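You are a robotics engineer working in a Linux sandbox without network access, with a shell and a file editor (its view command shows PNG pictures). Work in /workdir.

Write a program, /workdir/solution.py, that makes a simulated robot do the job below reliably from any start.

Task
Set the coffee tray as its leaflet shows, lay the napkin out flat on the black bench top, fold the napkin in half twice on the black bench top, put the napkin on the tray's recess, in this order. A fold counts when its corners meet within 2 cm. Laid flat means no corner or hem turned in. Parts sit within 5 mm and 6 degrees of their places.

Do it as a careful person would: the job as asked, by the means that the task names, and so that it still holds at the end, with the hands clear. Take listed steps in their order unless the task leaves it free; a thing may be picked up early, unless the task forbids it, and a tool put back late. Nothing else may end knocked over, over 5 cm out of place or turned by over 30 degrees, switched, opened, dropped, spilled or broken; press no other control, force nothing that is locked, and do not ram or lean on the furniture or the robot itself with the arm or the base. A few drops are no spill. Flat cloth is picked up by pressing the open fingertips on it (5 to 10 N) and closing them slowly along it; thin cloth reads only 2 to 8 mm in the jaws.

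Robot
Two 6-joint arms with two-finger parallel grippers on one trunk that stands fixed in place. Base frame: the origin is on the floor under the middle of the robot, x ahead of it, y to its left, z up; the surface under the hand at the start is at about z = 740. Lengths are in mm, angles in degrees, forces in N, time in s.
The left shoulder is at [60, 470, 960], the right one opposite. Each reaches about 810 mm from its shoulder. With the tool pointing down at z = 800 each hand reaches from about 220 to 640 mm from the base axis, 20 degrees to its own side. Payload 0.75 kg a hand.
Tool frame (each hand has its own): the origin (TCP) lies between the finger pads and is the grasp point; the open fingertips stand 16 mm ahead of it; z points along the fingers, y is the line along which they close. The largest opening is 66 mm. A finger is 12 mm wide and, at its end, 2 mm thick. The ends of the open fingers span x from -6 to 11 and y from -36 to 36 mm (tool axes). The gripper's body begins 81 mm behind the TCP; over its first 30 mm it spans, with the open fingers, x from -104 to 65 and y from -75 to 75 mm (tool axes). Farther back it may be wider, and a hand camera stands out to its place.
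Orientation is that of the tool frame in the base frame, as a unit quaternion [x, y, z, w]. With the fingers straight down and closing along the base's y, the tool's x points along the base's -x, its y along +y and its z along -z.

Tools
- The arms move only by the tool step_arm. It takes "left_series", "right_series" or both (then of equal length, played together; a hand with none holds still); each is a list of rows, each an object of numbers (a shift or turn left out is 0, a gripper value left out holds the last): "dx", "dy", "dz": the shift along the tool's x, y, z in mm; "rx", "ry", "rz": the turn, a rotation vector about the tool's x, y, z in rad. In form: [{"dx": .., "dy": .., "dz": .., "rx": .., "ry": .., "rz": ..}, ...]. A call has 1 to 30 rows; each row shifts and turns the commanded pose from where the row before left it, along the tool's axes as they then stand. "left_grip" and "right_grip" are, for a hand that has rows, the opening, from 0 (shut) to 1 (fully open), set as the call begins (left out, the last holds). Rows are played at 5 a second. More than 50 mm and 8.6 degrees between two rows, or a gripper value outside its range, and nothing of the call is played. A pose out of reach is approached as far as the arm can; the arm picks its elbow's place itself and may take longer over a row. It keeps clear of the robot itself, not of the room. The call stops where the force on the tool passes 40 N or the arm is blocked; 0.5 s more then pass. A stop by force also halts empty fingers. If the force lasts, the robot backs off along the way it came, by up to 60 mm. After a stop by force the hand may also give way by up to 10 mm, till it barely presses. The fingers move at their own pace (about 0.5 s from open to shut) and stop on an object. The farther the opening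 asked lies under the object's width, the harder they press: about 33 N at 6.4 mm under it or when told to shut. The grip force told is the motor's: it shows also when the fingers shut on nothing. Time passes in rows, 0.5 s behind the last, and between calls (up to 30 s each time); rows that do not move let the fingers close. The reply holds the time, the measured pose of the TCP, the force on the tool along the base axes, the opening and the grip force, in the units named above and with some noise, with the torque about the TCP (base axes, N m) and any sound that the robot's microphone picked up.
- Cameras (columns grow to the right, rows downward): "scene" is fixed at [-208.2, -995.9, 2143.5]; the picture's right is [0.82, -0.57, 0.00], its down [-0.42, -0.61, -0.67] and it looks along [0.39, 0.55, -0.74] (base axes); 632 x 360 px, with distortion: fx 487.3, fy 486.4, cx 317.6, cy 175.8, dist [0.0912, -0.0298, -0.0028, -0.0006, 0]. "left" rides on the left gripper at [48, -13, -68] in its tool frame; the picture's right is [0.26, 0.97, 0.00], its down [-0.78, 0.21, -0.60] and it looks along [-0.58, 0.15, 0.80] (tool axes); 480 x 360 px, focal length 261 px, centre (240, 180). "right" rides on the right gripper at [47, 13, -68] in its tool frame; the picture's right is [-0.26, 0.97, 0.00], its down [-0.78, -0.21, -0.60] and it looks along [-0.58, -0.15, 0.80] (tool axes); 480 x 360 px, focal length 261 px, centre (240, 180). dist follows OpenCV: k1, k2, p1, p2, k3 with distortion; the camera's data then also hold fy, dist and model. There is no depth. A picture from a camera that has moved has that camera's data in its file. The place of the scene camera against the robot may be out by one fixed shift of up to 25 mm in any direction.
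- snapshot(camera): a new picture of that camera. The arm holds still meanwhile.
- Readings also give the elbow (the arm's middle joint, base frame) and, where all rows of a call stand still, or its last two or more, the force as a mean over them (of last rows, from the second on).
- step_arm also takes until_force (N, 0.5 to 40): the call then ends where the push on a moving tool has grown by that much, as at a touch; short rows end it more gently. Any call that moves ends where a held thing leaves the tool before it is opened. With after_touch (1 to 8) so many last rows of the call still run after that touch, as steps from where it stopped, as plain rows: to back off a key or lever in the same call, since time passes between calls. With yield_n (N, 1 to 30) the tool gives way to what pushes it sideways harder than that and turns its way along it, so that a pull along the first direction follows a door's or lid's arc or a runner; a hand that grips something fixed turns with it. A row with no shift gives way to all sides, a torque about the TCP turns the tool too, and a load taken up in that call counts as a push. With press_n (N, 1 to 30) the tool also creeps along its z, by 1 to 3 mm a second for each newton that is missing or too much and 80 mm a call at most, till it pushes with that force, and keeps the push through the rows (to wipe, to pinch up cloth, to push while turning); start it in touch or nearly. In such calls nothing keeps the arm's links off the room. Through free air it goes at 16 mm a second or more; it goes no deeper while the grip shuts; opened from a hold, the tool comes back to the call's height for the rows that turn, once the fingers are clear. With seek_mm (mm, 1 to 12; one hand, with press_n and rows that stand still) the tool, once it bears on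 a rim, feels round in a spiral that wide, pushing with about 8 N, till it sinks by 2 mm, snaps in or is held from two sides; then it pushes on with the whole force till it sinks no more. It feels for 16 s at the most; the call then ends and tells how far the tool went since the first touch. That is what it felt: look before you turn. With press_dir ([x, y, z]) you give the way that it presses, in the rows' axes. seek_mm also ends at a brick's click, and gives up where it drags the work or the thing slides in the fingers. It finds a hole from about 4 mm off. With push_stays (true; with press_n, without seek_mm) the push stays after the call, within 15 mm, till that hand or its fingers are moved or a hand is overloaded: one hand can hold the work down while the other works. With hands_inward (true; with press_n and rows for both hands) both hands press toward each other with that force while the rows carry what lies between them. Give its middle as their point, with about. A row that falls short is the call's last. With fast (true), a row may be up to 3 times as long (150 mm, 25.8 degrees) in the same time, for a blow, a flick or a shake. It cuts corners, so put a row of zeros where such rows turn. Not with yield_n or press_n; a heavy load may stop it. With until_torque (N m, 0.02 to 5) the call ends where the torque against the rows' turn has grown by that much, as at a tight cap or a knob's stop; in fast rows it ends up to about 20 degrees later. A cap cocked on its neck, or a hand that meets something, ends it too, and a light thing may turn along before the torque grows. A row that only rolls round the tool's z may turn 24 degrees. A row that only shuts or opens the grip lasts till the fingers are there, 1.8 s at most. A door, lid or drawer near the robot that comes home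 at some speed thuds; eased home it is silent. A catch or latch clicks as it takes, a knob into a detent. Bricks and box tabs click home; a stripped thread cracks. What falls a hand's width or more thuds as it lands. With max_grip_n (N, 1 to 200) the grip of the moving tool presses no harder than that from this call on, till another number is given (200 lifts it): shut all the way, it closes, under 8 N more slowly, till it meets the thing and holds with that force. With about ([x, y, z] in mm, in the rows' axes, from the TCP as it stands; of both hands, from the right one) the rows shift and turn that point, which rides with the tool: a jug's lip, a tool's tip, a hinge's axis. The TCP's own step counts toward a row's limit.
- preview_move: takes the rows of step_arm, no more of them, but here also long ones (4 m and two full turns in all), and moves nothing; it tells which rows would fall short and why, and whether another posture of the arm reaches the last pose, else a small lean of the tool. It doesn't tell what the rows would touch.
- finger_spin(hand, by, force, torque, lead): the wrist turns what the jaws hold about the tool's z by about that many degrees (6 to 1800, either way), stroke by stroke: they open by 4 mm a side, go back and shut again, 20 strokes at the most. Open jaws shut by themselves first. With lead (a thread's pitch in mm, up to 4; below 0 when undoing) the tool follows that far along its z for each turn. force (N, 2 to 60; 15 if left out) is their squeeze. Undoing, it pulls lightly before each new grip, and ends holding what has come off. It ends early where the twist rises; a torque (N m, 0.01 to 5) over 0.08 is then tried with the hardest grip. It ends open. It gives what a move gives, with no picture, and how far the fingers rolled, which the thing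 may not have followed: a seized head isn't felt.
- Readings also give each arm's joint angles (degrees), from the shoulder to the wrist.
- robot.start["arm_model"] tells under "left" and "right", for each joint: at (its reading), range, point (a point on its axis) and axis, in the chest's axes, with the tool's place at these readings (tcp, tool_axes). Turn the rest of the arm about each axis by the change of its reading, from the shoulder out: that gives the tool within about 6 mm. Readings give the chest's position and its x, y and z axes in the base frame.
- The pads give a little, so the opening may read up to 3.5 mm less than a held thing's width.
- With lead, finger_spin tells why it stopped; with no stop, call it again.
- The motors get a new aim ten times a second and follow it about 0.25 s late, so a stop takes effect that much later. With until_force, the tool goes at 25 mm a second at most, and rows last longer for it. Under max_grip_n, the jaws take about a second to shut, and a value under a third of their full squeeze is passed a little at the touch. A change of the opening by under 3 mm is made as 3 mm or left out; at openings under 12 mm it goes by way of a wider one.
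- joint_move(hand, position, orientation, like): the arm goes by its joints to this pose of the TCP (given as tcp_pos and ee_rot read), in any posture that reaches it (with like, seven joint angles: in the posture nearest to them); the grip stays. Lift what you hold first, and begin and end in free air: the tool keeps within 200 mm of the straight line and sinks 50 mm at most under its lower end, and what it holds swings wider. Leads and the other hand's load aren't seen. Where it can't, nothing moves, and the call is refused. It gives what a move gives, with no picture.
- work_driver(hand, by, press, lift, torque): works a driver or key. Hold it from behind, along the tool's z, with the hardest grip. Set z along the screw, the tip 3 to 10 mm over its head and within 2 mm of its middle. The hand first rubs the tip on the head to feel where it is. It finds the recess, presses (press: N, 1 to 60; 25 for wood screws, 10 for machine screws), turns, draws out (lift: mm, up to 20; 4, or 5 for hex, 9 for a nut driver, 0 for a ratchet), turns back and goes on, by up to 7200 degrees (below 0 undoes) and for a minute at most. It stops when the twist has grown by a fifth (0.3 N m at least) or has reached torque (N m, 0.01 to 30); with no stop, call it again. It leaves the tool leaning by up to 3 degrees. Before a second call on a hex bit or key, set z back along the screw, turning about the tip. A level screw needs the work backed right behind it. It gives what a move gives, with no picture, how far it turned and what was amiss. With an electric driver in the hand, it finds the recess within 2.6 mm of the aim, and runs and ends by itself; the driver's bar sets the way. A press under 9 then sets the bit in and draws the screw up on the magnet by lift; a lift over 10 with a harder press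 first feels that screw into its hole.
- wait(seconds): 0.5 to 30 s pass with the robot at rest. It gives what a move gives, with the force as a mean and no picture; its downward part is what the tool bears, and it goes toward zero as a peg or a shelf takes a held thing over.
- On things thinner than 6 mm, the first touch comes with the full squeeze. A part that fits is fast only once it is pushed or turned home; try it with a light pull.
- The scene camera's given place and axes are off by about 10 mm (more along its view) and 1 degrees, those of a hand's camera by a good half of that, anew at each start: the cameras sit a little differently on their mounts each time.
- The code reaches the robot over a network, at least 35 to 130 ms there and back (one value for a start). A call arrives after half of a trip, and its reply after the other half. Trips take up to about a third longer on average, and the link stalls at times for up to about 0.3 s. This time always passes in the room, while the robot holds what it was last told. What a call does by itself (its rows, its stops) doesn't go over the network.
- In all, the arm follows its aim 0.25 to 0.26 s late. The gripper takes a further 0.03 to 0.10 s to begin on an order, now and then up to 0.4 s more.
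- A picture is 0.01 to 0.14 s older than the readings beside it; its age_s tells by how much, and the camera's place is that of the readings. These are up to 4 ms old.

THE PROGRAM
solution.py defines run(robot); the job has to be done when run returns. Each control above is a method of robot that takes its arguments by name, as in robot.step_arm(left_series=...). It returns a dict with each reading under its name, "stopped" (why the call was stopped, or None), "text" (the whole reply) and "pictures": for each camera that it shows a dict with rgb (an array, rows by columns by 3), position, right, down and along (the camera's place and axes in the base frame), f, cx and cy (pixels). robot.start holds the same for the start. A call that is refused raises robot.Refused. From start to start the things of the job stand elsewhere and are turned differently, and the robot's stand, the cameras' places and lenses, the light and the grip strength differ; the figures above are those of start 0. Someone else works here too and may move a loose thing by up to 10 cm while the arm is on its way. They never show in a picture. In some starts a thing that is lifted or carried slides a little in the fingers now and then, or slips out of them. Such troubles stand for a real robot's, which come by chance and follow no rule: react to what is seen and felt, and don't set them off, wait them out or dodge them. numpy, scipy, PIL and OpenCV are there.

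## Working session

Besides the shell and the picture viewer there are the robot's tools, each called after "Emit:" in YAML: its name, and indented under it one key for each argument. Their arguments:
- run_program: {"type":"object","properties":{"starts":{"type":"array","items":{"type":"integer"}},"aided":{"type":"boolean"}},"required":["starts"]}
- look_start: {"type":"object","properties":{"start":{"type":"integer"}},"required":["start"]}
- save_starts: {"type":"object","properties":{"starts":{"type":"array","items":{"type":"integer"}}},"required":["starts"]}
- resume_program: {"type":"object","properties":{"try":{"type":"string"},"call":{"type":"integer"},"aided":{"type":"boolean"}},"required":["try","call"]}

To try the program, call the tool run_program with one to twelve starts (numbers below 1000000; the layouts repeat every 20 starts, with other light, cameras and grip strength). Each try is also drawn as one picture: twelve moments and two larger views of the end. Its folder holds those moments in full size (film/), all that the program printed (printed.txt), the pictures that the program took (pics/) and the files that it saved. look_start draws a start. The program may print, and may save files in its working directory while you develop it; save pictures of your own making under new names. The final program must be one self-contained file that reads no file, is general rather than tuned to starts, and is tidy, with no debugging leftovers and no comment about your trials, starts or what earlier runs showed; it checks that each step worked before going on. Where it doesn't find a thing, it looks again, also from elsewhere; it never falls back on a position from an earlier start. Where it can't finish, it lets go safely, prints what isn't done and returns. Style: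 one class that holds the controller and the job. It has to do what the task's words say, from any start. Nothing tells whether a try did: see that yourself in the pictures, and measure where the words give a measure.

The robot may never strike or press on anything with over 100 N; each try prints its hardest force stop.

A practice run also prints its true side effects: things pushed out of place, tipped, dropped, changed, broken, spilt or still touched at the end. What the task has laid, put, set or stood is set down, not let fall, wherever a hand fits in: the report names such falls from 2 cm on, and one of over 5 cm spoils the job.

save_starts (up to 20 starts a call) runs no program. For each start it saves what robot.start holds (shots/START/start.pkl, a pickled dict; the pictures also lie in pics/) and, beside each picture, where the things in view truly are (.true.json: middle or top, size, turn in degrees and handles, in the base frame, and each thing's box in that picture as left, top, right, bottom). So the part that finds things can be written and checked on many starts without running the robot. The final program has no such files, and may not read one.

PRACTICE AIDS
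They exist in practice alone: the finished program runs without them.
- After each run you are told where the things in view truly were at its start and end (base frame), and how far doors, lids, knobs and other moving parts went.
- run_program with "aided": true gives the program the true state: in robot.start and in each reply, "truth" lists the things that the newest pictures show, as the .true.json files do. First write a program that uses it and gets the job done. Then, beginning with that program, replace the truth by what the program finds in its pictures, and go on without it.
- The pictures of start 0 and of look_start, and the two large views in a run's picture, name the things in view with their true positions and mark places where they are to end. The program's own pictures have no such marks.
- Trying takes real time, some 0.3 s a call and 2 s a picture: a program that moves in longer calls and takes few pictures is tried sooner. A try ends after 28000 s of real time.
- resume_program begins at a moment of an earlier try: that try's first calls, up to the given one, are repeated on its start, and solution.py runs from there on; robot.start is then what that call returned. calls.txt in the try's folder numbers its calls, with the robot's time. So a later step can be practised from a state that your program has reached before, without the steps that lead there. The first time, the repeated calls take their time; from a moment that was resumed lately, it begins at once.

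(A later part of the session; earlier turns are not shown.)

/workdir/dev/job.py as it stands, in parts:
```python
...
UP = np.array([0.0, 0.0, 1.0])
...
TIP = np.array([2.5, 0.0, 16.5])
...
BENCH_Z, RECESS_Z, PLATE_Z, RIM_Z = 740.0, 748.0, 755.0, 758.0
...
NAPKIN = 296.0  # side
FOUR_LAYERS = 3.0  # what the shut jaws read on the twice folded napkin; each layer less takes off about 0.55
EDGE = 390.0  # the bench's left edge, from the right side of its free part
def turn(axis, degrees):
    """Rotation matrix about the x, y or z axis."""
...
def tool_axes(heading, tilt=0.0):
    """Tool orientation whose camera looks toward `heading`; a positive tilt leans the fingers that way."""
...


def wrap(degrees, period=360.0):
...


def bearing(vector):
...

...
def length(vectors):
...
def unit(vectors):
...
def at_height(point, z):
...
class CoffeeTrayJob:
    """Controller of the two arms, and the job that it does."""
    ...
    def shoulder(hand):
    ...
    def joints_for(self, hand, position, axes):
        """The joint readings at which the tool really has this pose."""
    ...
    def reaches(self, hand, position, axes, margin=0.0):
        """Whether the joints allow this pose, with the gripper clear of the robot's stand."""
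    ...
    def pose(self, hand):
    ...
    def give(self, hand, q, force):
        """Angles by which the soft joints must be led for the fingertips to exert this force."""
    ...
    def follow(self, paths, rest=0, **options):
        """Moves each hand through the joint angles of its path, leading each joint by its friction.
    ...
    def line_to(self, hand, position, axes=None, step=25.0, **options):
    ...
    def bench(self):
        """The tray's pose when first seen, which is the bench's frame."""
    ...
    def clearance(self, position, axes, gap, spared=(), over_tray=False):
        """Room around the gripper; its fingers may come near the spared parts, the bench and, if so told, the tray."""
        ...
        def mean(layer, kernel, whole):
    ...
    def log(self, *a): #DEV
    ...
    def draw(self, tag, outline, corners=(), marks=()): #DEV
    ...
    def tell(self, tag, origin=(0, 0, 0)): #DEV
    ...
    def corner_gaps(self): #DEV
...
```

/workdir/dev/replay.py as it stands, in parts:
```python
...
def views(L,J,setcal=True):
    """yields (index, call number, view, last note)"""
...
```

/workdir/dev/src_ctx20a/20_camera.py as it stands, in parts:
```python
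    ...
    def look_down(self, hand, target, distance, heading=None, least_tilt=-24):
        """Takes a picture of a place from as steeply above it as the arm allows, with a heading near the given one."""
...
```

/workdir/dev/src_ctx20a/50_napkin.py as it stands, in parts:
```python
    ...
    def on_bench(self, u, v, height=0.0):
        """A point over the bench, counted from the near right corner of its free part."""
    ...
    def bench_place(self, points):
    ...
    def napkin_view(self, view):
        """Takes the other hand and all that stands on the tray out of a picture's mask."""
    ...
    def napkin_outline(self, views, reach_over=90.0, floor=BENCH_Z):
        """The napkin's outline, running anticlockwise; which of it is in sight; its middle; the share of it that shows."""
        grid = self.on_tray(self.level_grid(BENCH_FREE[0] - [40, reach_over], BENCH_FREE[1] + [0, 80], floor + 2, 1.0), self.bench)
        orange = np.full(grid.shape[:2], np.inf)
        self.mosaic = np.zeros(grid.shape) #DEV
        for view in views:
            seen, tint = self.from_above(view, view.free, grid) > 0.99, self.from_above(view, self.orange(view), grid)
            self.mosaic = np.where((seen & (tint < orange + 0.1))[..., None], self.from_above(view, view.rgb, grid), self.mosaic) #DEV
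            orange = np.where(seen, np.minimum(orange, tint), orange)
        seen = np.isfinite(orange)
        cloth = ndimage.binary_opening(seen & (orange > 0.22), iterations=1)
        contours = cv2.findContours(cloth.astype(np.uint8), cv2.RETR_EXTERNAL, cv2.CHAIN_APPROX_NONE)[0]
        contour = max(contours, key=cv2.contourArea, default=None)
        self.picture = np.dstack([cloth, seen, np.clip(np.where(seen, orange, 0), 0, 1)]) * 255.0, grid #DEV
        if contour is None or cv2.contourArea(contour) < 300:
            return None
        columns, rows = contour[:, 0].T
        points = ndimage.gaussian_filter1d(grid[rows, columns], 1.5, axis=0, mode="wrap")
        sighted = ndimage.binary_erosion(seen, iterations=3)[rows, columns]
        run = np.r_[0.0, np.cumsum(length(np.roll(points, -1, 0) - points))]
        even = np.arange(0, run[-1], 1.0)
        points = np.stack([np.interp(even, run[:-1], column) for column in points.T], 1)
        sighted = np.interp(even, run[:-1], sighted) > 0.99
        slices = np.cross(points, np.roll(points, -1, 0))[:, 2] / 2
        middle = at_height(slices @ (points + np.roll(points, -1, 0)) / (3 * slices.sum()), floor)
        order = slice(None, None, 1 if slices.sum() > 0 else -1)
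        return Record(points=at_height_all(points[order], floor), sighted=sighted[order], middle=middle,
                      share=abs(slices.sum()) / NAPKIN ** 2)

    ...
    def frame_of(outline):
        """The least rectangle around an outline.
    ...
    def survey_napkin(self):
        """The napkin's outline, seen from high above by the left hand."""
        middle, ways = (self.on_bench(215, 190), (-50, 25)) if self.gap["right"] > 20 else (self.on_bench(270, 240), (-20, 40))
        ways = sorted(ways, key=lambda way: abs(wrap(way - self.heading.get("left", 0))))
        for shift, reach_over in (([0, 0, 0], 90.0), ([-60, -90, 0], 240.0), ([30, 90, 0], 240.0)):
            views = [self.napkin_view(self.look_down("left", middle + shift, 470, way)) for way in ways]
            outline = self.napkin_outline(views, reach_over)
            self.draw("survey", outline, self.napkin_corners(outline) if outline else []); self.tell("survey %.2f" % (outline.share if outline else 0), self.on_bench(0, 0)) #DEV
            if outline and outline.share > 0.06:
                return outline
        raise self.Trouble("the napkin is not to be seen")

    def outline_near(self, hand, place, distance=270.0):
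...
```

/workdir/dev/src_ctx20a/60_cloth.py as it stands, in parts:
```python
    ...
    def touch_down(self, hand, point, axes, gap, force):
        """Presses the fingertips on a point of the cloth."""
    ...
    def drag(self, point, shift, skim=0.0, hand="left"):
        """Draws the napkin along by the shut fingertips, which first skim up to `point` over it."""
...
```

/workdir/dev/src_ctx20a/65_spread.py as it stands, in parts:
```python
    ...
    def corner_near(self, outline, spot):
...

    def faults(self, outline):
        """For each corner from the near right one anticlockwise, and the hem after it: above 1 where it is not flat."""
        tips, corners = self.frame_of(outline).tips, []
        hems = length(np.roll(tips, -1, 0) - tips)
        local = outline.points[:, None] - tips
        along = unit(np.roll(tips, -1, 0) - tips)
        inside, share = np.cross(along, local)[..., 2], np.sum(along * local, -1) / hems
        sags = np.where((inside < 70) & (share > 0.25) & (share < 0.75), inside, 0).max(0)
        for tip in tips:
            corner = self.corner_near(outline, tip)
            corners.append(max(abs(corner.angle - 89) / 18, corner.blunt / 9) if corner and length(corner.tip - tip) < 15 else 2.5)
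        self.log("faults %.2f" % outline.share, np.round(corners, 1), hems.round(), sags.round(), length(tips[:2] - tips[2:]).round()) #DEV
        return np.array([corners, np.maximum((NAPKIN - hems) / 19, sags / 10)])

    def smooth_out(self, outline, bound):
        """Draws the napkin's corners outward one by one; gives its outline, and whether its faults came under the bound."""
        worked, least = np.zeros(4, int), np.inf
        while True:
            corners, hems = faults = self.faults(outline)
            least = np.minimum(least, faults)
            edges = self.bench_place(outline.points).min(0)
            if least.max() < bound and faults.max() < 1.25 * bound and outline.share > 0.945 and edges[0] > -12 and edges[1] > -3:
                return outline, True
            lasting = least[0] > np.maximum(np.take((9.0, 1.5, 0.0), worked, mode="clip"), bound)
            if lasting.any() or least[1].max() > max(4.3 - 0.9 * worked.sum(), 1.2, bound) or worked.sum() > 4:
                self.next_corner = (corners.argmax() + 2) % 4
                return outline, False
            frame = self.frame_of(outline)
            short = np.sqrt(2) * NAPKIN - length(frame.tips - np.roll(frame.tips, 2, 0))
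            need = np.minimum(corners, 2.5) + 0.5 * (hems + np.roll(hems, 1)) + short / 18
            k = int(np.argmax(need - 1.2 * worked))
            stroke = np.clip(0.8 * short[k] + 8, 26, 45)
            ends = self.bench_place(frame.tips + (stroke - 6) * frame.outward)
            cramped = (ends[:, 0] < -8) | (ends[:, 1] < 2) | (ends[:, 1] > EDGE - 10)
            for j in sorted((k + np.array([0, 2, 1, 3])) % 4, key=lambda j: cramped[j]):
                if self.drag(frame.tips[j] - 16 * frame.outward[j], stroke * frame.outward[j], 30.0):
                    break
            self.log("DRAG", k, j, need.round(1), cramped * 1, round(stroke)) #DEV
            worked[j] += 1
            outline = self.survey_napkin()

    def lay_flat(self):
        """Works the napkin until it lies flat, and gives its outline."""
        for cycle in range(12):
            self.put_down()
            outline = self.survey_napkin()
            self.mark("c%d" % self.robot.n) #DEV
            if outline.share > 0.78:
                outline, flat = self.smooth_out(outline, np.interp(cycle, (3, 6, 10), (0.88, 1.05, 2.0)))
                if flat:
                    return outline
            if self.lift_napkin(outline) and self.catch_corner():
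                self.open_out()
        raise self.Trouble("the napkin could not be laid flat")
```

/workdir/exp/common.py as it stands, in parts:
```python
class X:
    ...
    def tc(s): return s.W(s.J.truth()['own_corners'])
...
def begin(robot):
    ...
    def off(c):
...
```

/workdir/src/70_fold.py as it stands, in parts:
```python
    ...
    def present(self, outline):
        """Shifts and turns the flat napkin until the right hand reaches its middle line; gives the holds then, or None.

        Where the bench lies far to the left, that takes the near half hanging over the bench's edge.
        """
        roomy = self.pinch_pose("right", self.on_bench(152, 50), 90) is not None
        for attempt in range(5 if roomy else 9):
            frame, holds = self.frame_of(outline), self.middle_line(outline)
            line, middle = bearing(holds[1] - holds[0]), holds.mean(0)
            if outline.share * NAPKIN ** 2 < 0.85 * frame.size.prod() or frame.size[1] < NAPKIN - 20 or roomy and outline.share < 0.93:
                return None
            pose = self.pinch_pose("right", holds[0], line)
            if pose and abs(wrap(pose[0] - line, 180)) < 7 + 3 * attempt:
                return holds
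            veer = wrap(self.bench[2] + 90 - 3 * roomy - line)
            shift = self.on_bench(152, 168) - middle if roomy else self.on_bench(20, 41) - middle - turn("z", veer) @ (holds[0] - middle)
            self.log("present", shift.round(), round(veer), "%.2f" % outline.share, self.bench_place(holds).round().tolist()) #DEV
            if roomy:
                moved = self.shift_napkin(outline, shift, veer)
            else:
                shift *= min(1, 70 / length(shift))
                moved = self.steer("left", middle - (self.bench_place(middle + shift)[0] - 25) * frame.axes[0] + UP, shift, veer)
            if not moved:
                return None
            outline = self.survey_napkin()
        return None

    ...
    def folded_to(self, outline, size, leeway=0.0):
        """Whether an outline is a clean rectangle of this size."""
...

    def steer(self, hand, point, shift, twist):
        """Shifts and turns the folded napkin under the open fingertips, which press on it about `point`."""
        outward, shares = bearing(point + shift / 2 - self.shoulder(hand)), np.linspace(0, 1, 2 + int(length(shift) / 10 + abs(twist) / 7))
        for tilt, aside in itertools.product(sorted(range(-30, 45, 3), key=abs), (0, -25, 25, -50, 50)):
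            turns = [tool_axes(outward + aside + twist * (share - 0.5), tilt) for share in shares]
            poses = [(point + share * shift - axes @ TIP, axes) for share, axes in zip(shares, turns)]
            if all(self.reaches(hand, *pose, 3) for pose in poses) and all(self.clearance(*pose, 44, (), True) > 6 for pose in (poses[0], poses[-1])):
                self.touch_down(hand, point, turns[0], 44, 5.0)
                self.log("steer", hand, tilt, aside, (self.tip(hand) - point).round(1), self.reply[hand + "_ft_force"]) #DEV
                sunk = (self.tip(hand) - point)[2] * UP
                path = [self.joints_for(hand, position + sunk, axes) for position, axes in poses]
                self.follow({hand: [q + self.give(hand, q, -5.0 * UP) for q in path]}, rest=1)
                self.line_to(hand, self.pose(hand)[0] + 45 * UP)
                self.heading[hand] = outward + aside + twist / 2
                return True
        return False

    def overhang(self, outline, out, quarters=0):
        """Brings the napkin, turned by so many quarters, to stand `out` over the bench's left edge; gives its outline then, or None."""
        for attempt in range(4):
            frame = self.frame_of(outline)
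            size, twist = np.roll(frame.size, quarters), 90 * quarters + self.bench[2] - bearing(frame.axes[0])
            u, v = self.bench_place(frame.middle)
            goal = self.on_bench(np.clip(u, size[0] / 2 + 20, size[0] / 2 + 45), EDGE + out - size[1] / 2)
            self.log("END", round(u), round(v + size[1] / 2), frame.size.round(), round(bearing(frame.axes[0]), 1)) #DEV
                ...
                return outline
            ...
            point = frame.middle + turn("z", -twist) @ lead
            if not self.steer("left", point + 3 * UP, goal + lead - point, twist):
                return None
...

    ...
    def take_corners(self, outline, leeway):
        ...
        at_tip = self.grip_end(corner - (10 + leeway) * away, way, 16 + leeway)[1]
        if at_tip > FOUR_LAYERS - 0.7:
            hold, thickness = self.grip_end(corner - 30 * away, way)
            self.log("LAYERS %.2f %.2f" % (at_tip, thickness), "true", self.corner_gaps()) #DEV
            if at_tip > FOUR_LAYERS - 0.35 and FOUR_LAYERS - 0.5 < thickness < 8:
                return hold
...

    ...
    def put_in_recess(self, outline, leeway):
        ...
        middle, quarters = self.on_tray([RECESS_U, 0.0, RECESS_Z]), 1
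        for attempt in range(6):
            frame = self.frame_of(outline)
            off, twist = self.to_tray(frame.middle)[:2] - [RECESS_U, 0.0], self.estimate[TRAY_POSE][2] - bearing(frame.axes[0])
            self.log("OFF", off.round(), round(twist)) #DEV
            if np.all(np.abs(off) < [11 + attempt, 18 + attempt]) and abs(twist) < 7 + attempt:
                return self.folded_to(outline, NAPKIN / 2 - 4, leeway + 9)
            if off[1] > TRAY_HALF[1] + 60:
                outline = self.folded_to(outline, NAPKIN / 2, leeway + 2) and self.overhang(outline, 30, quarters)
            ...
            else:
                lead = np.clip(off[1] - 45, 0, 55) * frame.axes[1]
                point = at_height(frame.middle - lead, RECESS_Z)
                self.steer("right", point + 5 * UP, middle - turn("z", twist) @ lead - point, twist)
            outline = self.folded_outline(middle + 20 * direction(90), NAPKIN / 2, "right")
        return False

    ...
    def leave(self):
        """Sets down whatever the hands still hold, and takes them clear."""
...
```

View /tmp/m.png

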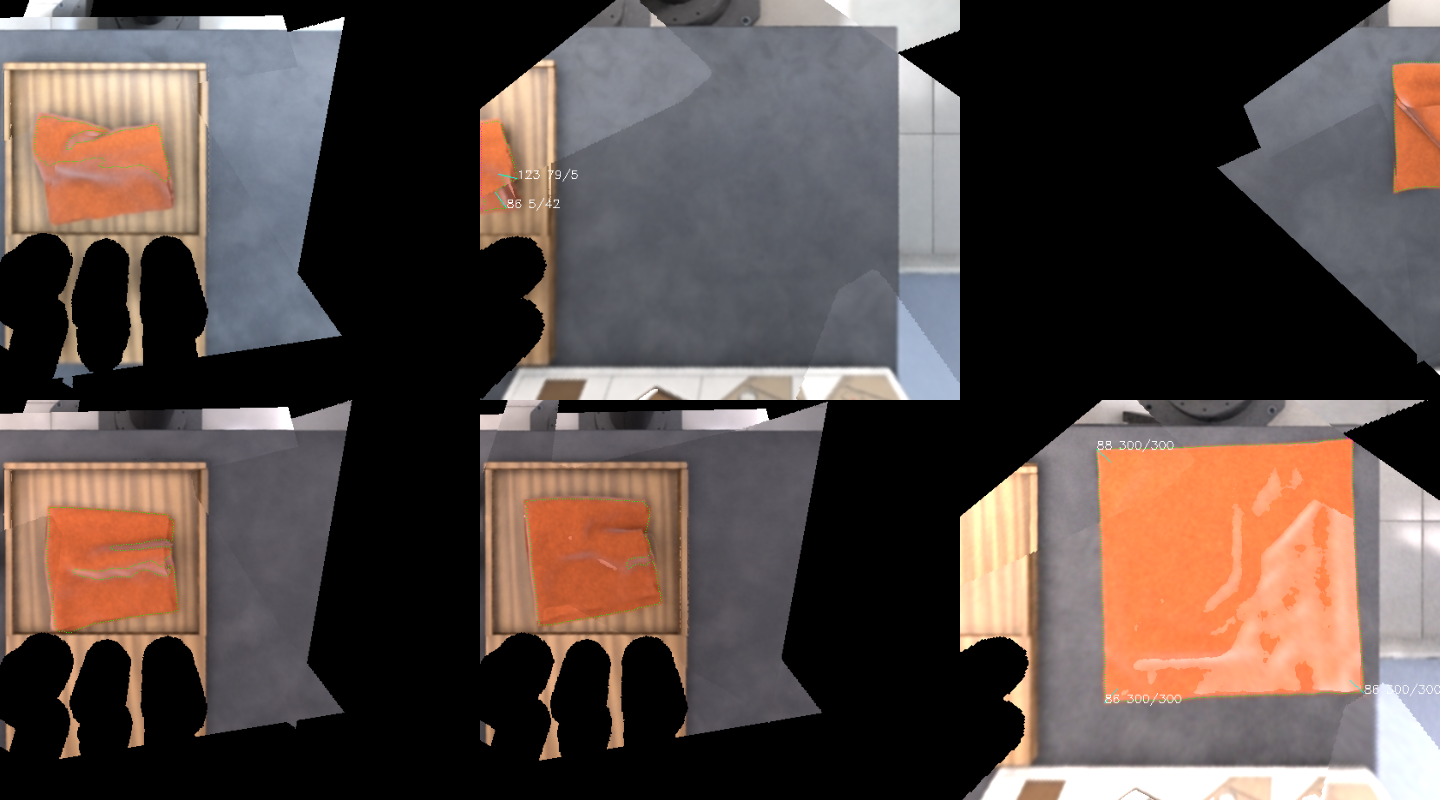

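```bash
cd /workdir
python3 - <<'E'
p='/workdir/src/50_napkin.py'; s=open(p).read()
s=s.replace('''        cloth = ndimage.binary_opening(seen & (orange > 0.22), iterations=1)
''','''        cloth = ndimage.binary_opening(seen & (orange > 0.22), iterations=1)
        if floor > BENCH_Z + 5:
            cloth = ndimage.binary_closing(ndimage.binary_opening(cloth, iterations=2), np.ones((3, 3)), iterations=13)
''')
s=s.replace('''            outline = self.napkin_outline(views, reach_over)
            self.draw("survey"''','''            outline = self.napkin_outline(views, reach_over)
            if outline and outline.share > 0.7 and not outline.sighted.all():
                hidden = outline.points[~outline.sighted]
                views.append(self.napkin_view(self.look_down("left", 0.6 * hidden[len(hidden) // 2] + 0.4 * outline.middle, 430)))
                outline = self.napkin_outline(views, reach_over)
            self.draw("survey"''')
open(p,'w').write(s)

p='/workdir/src/70_fold.py'; s=open(p).read()
old=s[s.index("    def steer("):s.index("    def overhang(")]
s=s.replace(old,'')
steer='''
    def steer(self, hand, point, legs, gap=44):
        """Moves the napkin under the open fingertips, which press on it about `point`.

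        Each leg gives where that point is to go, and how far the napkin is to have turned by then.
        """
        marks = np.array([[*place[:2], point[2], twist] for place, twist in [(point, 0.0), *legs]])
        rows = np.vstack([marks[:1], *[np.linspace(a, b, 3 + int(length((b - a)[:3]) / 12 + abs(b - a)[3] / 7))[1:] for a, b in zip(marks, marks[1:])]])
        facing = bearing(rows.mean(0)[:3] - self.shoulder(hand)) - (marks[:, 3].min() + marks[:, 3].max()) / 2
        for tilt, aside in itertools.product(sorted(range(-30, 45, 3), key=abs), (0, -25, 25, -50, 50)):
            poses = [(row[:3] - axes @ TIP, axes) for row in rows for axes in [tool_axes(facing + aside + row[3], tilt)]]
            if all(self.reaches(hand, *pose, 3) for pose in poses) and all(self.clearance(*pose, gap, (), True) > 6 for pose in poses[::3] + poses[-1:]):
                self.touch_down(hand, point, poses[0][1], gap, 5.0)
                self.log("steer", hand, tilt, aside, (self.tip(hand) - point).round(1), self.reply[hand + "_ft_force"]) #DEV
                sunk = (self.tip(hand) - point)[2] * UP
                path = [self.joints_for(hand, position + sunk, axes) for position, axes in poses]
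                self.follow({hand: [q + self.give(hand, q, -5.0 * UP) for q in path]}, rest=1)
                self.line_to(hand, self.pose(hand)[0] + 45 * UP)
                self.heading[hand] = facing + aside + marks[-1, 3]
                return True
        return False
'''
s=s.replace('''moved = self.steer("left", middle - (self.bench_place(middle + shift)[0] - 25) * frame.axes[0] + UP, shift, veer)''',
'''point = middle - (self.bench_place(middle + shift)[0] - 25) * frame.axes[0] + UP
                moved = self.steer("left", point, [(point + shift, veer)])''')
s=s.replace('self.steer("left", point + 3 * UP, goal + lead - point, twist)','self.steer("left", point + 3 * UP, [(goal + lead, twist)])')
s=s.replace('''            if np.all(np.abs(off) < [11 + attempt, 18 + attempt]) and abs(twist) < 7 + attempt:
                return self.folded_to(outline, NAPKIN / 2 - 4, leeway + 9)
''','''            arched = frame.size[0] < NAPKIN / 2 - 8 - 5 * attempt
            if np.all(np.abs(off) < [11 + attempt, 18 + attempt]) and abs(twist) < 7 + attempt and not arched:
                return self.folded_to(outline, NAPKIN / 2 - 4, leeway + 12)
''')
s=s.replace('''            else:
                lead = np.clip(off[1] - 45, 0, 55) * frame.axes[1]
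                point = at_height(frame.middle - lead, RECESS_Z)
                self.steer("right", point + 5 * UP, middle - turn("z", twist) @ lead - point, twist)
''','''            elif arched and off[1] < 45:
                near = at_height(frame.middle + np.array([20 - frame.size[0] / 2, 25]) @ frame.axes, RECESS_Z + 3)
                self.drag(near, -np.clip(off[0] + 88 - frame.size[0] / 2, 10, 45) * frame.axes[0], hand="right")
            else:
                lead = np.clip(off[1] - 45, 0, 55) * frame.axes[1]
                self.steer("right", at_height(frame.middle - lead, RECESS_Z + 5), [(middle - turn("z", twist) @ lead, twist)])
''')
s=s.replace("for attempt in range(6):\n            frame = self.frame_of(outline)\n            off,","for attempt in range(8):\n            frame = self.frame_of(outline)\n            off,")
s=s.replace("if at_tip > FOUR_LAYERS - 0.7:","if at_tip > FOUR_LAYERS - 0.6:")
s=s.replace("if at_tip > FOUR_LAYERS - 0.35 and FOUR_LAYERS - 0.5 < thickness < 8:","if FOUR_LAYERS - 0.55 < thickness < 8:")
open(p,'w').write(s)
p='/workdir/src/60_cloth.py'; s=open(p).read()
open(p,'w').write(s.rstrip('\n')+'\n'+steer)

p='/workdir/src/65_spread.py'; s=open(p).read()
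old=s[s.index("    def faults("):s.index("    def lay_flat(")]
new='''    def faults(self, outline):
        """How cut off and how pointed each corner is, from the near right one anticlockwise, and how short or hollow the hem after it.

        A value above 1 tells that the napkin is not flat there.
        """
        tips, corners = self.frame_of(outline).tips, []
        hems = length(np.roll(tips, -1, 0) - tips)
        local = outline.points[:, None] - tips
        along = unit(np.roll(tips, -1, 0) - tips)
        inside, share = np.cross(along, local)[..., 2], np.sum(along * local, -1) / hems
        sags = np.where((inside < 70) & (share > 0.25) & (share < 0.75), inside, 0).max(0)
        for tip in tips:
            corner = self.corner_near(outline, tip)
            found = corner and length(corner.tip - tip) < 15
            corners.append((max((corner.angle - 89) / 18, corner.blunt / 9), max(89 - corner.angle, 0) / 18) if found else (2.5, 0))
        self.log("faults %.2f" % outline.share, *np.round(corners, 1).T, hems.round(), sags.round(), length(tips[:2] - tips[2:]).round()) #DEV
        return np.array([*np.transpose(corners), np.maximum((NAPKIN - hems) / 19, sags / 10)])

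    def comb_corner(self, outline, k):
        """Turns a corner out over the bench's left edge and draws it back, so that the edge unrolls what is tucked under it."""
        frame = self.frame_of(outline)
        twist = wrap(self.bench[2] + 90 - bearing(frame.outward[k]))
        square = twist - 45 * np.sign(twist)
        legs = ((205, 222, 0), (205, 222, twist), (205, 275, twist), (205, 275, twist), (205, 218, twist), (205, 218, square), (180, 190, square))
        self.log("COMB", k, round(twist)); self.tell("tucked", self.on_bench(0, 0)) #DEV
        return self.steer("left", frame.middle + UP, [(self.on_bench(u, v), angle) for u, v, angle in legs], 60)

    def draw_corner(self, frame, k, stroke):
        """Draws a corner outward or, where there is no room for that, the opposite one; tells which."""
        ends = self.bench_place(frame.tips + (stroke - 6) * frame.outward)
        cramped = (ends[:, 0] < -8) | (ends[:, 1] < 2) | (ends[:, 1] > EDGE - 10)
        for j in sorted((k + np.array([0, 2, 1, 3])) % 4, key=lambda j: cramped[j]):
            if self.drag(frame.tips[j] - 16 * frame.outward[j], stroke * frame.outward[j], 30.0):
                break
        self.log("DRAG", k, j, cramped * 1, round(stroke)) #DEV
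        return j

    def smooth_out(self, outline, bound):
        """Works on the napkin's corners one by one; gives its outline, and whether its faults came under the bound."""
        worked, least, combed = np.zeros(4, int), np.inf, 0
        while True:
            cut, pointed, hems = faults = self.faults(outline)
            least = np.minimum(least, faults)
            edges = self.bench_place(outline.points).min(0)
            if least.max() < bound and faults.max() < 1.25 * bound and outline.share > 0.945 and edges[0] > -12 and edges[1] > -3:
                return outline, True
            frame = self.frame_of(outline)
            short = np.sqrt(2) * NAPKIN - length(frame.tips - np.roll(frame.tips, 2, 0))
            need = np.minimum(cut, 2.5) + 0.5 * (hems + np.roll(hems, 1)) + short / 18
            tucked = need + 0.1 * length(frame.corners - frame.tips)
            k = int(np.argmax(tucked))
            stuck = worked[k::2].any() if k < 2 else worked[k % 2::2].any()
            if stuck and worked.sum() > 1 and (least[0, k] > bound or short[k] > 20) and combed < 3 and self.comb_corner(outline, k):
                worked, least, combed = 0 * worked, np.inf, combed + 1
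            elif worked.sum() > 4 or outline.share < 0.7:
                self.next_corner = (k + 2) % 4
                return outline, False
            else:
                k = int(np.argmax(need + 0.3 * (pointed + np.roll(pointed, 1) + np.roll(pointed, -1)) - 1.2 * worked))
                worked[self.draw_corner(frame, k, np.clip(0.8 * short[k] + 8, 26, 45))] += 1
            outline = self.survey_napkin()

'''
new=new.replace("            stuck = worked[k::2].any() if k < 2 else worked[k % 2::2].any()\n","            stuck = worked[k % 2::2].any()\n")
s=s.replace(old,new).replace("if outline.share > 0.78:","if outline.share > 0.73:")
open(p,'w').write(s)
E
cat > exp/n4.py <<'E'
exec(open('/workdir/exp/common.py').read())
class Budget(Exception): pass
_lift=CoffeeTrayJob.lift_napkin
def lift(J,o,*a):
    if J.robot.n>90: raise Budget()
    return _lift(J,o,*a)
CoffeeTrayJob.lift_napkin=lift
_sv=CoffeeTrayJob.survey_napkin
def sv(J):
    o=_sv(J)
    if J.robot.n>175 and J.gap['right']>20: raise Budget()
    return o
CoffeeTrayJob.survey_napkin=sv
_so=CoffeeTrayJob.smooth_out
def so(J,o,b):
    J.faults(o); f=J.frame_of(o); C=X(J,None).tc()
    miss=[length((C-c)[:,:2]).min() for c in f.corners]; J.log('MISS',np.round(miss))
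    J.comb_corner(o,int(np.argmax(miss)))
    return _so(J,J.survey_napkin(),b)
CoffeeTrayJob.smooth_out=so
def run(robot):
    import traceback,os
    J,x=begin(robot); J.next_corner=None; J.log('TY',x.ty)
    try: J.lay_flat(); J.log('RESULT flat',J.corner_gaps())
    except Budget: J.log('RESULT budget')
    except Exception: J.log('RESULT',traceback.format_exc()[-900:])
    J.leave(); J.log('END')
E
dev/go.sh exp/n4.py; cut -c1-150 /tmp/dry/log.txt | tail -32; sed -n '/def look_down/,/^$/p' src/20_camera.py
```

```text
dry ok: calls 188 rows 1139 cpu 5
 325.6 #80 faults 0.98 [0.2 0.2 0.2 0.2] [0. 0. 0. 0.] [275. 295. 309. 306.] [11.  0.  3. 10.] [422. 416.]
 325.6 #80 kite [ 68. 309.]
 325.6 #80 TRUTH from [[233, -299, 12], [252, -8, 1], [-42, 5, 4], [-52, -280, 6]] 0.96 753.0
 325.6 #86 press left 36.0 [-3.83  5.62 -1.63] [0, 0, 25.209851776575647] -49 -49 0
 325.6 #87 soft ('left', 2)
 325.6 #88 firm ('left', 2)
 325.6 #102 ALOFT ['left']
 325.6 #114 TRUTH survey 0.98 [[300, 9, 12], [319, 300, 1], [24, 314, 4], [14, 28, 6]] 0.96 753.0
 325.6 #114 CHECKPOINT c114 call 114
 325.6 #114 faults 0.98 [0.2 0.2 0.2 0.1] [0. 0. 0. 0.] [276. 296. 309. 308.] [14.  0.  2. 11.] [422. 417.]
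 325.6 #114 MISS [ 7. 22. 25. 19.]
 325.6 #114 COMB 2 49
 325.6 #114 TRUTH tucked [[300, 9, 12], [319, 300, 1], [24, 314, 4], [14, 28, 6]] 0.96 753.0
 325.6 #119 steer left 0 0 [-1.2  1.6  2.3] [0, 0, 7.620322288380407]
 325.6 #126 TRUTH survey 0.98 [[300, 9, 12], [319, 300, 1], [24, 314, 4], [14, 28, 6]] 0.96 753.0
 325.6 #126 faults 0.98 [0.2 0.2 0.2 0.2] [0. 0. 0. 0.] [276. 295. 307. 307.] [12.  0.  4. 10.] [421. 416.]
 325.6 #135 DRAG 0 0 [0 1 0 0] 26
 325.6 #139 TRUTH survey 0.98 [[300, 9, 12], [319, 300, 1], [24, 314, 4], [14, 28, 6]] 0.96 753.0
 325.6 #139 faults 0.98 [0.2 0.2 0.2 0.2] [0. 0. 0. 0.] [275. 296. 308. 306.] [12.  0.  2. 11.] [421. 417.]
 325.6 #147 DRAG 1 3 [0 1 0 0] 26
 325.6 #151 TRUTH survey 0.98 [[300, 9, 12], [319, 300, 1], [24, 314, 4], [14, 28, 6]] 0.96 753.0
 325.6 #151 faults 0.98 [0.2 0.2 0.2 0.2] [0. 0. 0. 0.] [276. 297. 306. 307.] [14.  0.  2. 10.] [421. 417.]
 325.6 #159 DRAG 1 3 [0 1 0 0] 26
 325.6 #163 TRUTH survey 0.98 [[300, 9, 12], [319, 300, 1], [24, 314, 4], [14, 28, 6]] 0.96 753.0
 325.6 #163 faults 0.98 [0.2 0.2 0.2 0.2] [0.  0.  0.1 0. ] [274. 297. 308. 306.] [14.  0.  3. 10.] [422. 416.]
 325.6 #171 DRAG 1 3 [0 1 0 0] 26
 325.6 #175 TRUTH survey 0.98 [[300, 9, 12], [319, 300, 1], [24, 314, 4], [14, 28, 6]] 0.96 753.0
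 325.6 #175 faults 0.98 [0.1 0.2 0.2 0.2] [0. 0. 0. 0.] [276. 295. 306. 307.] [14.  0.  2. 10.] [421. 416.]
 325.6 #183 DRAG 1 3 [0 1 0 0] 26
 325.6 #187 TRUTH survey 0.98 [[300, 9, 12], [319, 300, 1], [24, 314, 4], [14, 28, 6]] 0.96 753.0
 325.6 #187 RESULT budget
 325.6 #188 END
    def look_down(self, hand, target, distance, heading=None, least_tilt=-24):
        """Takes a picture of a place from as steeply above it as the arm allows, with a heading near the given one."""
        outward = bearing(target - self.shoulder(hand))
        aside = 0.0 if heading is None else wrap(heading - outward)
        for share, tilt in itertools.product((1.0, 0.7, 0.4, 0.0), range(least_tilt, 45, 4)):
            axes = tool_axes(outward + share * aside, tilt)
            position = self.aim(hand, target, distance, axes)
            position[2] = max(position[2], BENCH_Z + 125)
            if self.reaches(hand, position, axes, 5) and min(self.clearance(position, axes, OPENING),
                                                             self.room_beside(hand, position, axes)) > 25:
                self.swing_to(hand, position, axes, gap=OPENING, rest=3)
                self.heading[hand] = outward + share * aside
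                return self.snap(hand)
        return self.look_down(hand, target + 0.1 * at_height([400.0, 0.0] - target[:2], 0), distance + 15, heading, least_tilt)
```

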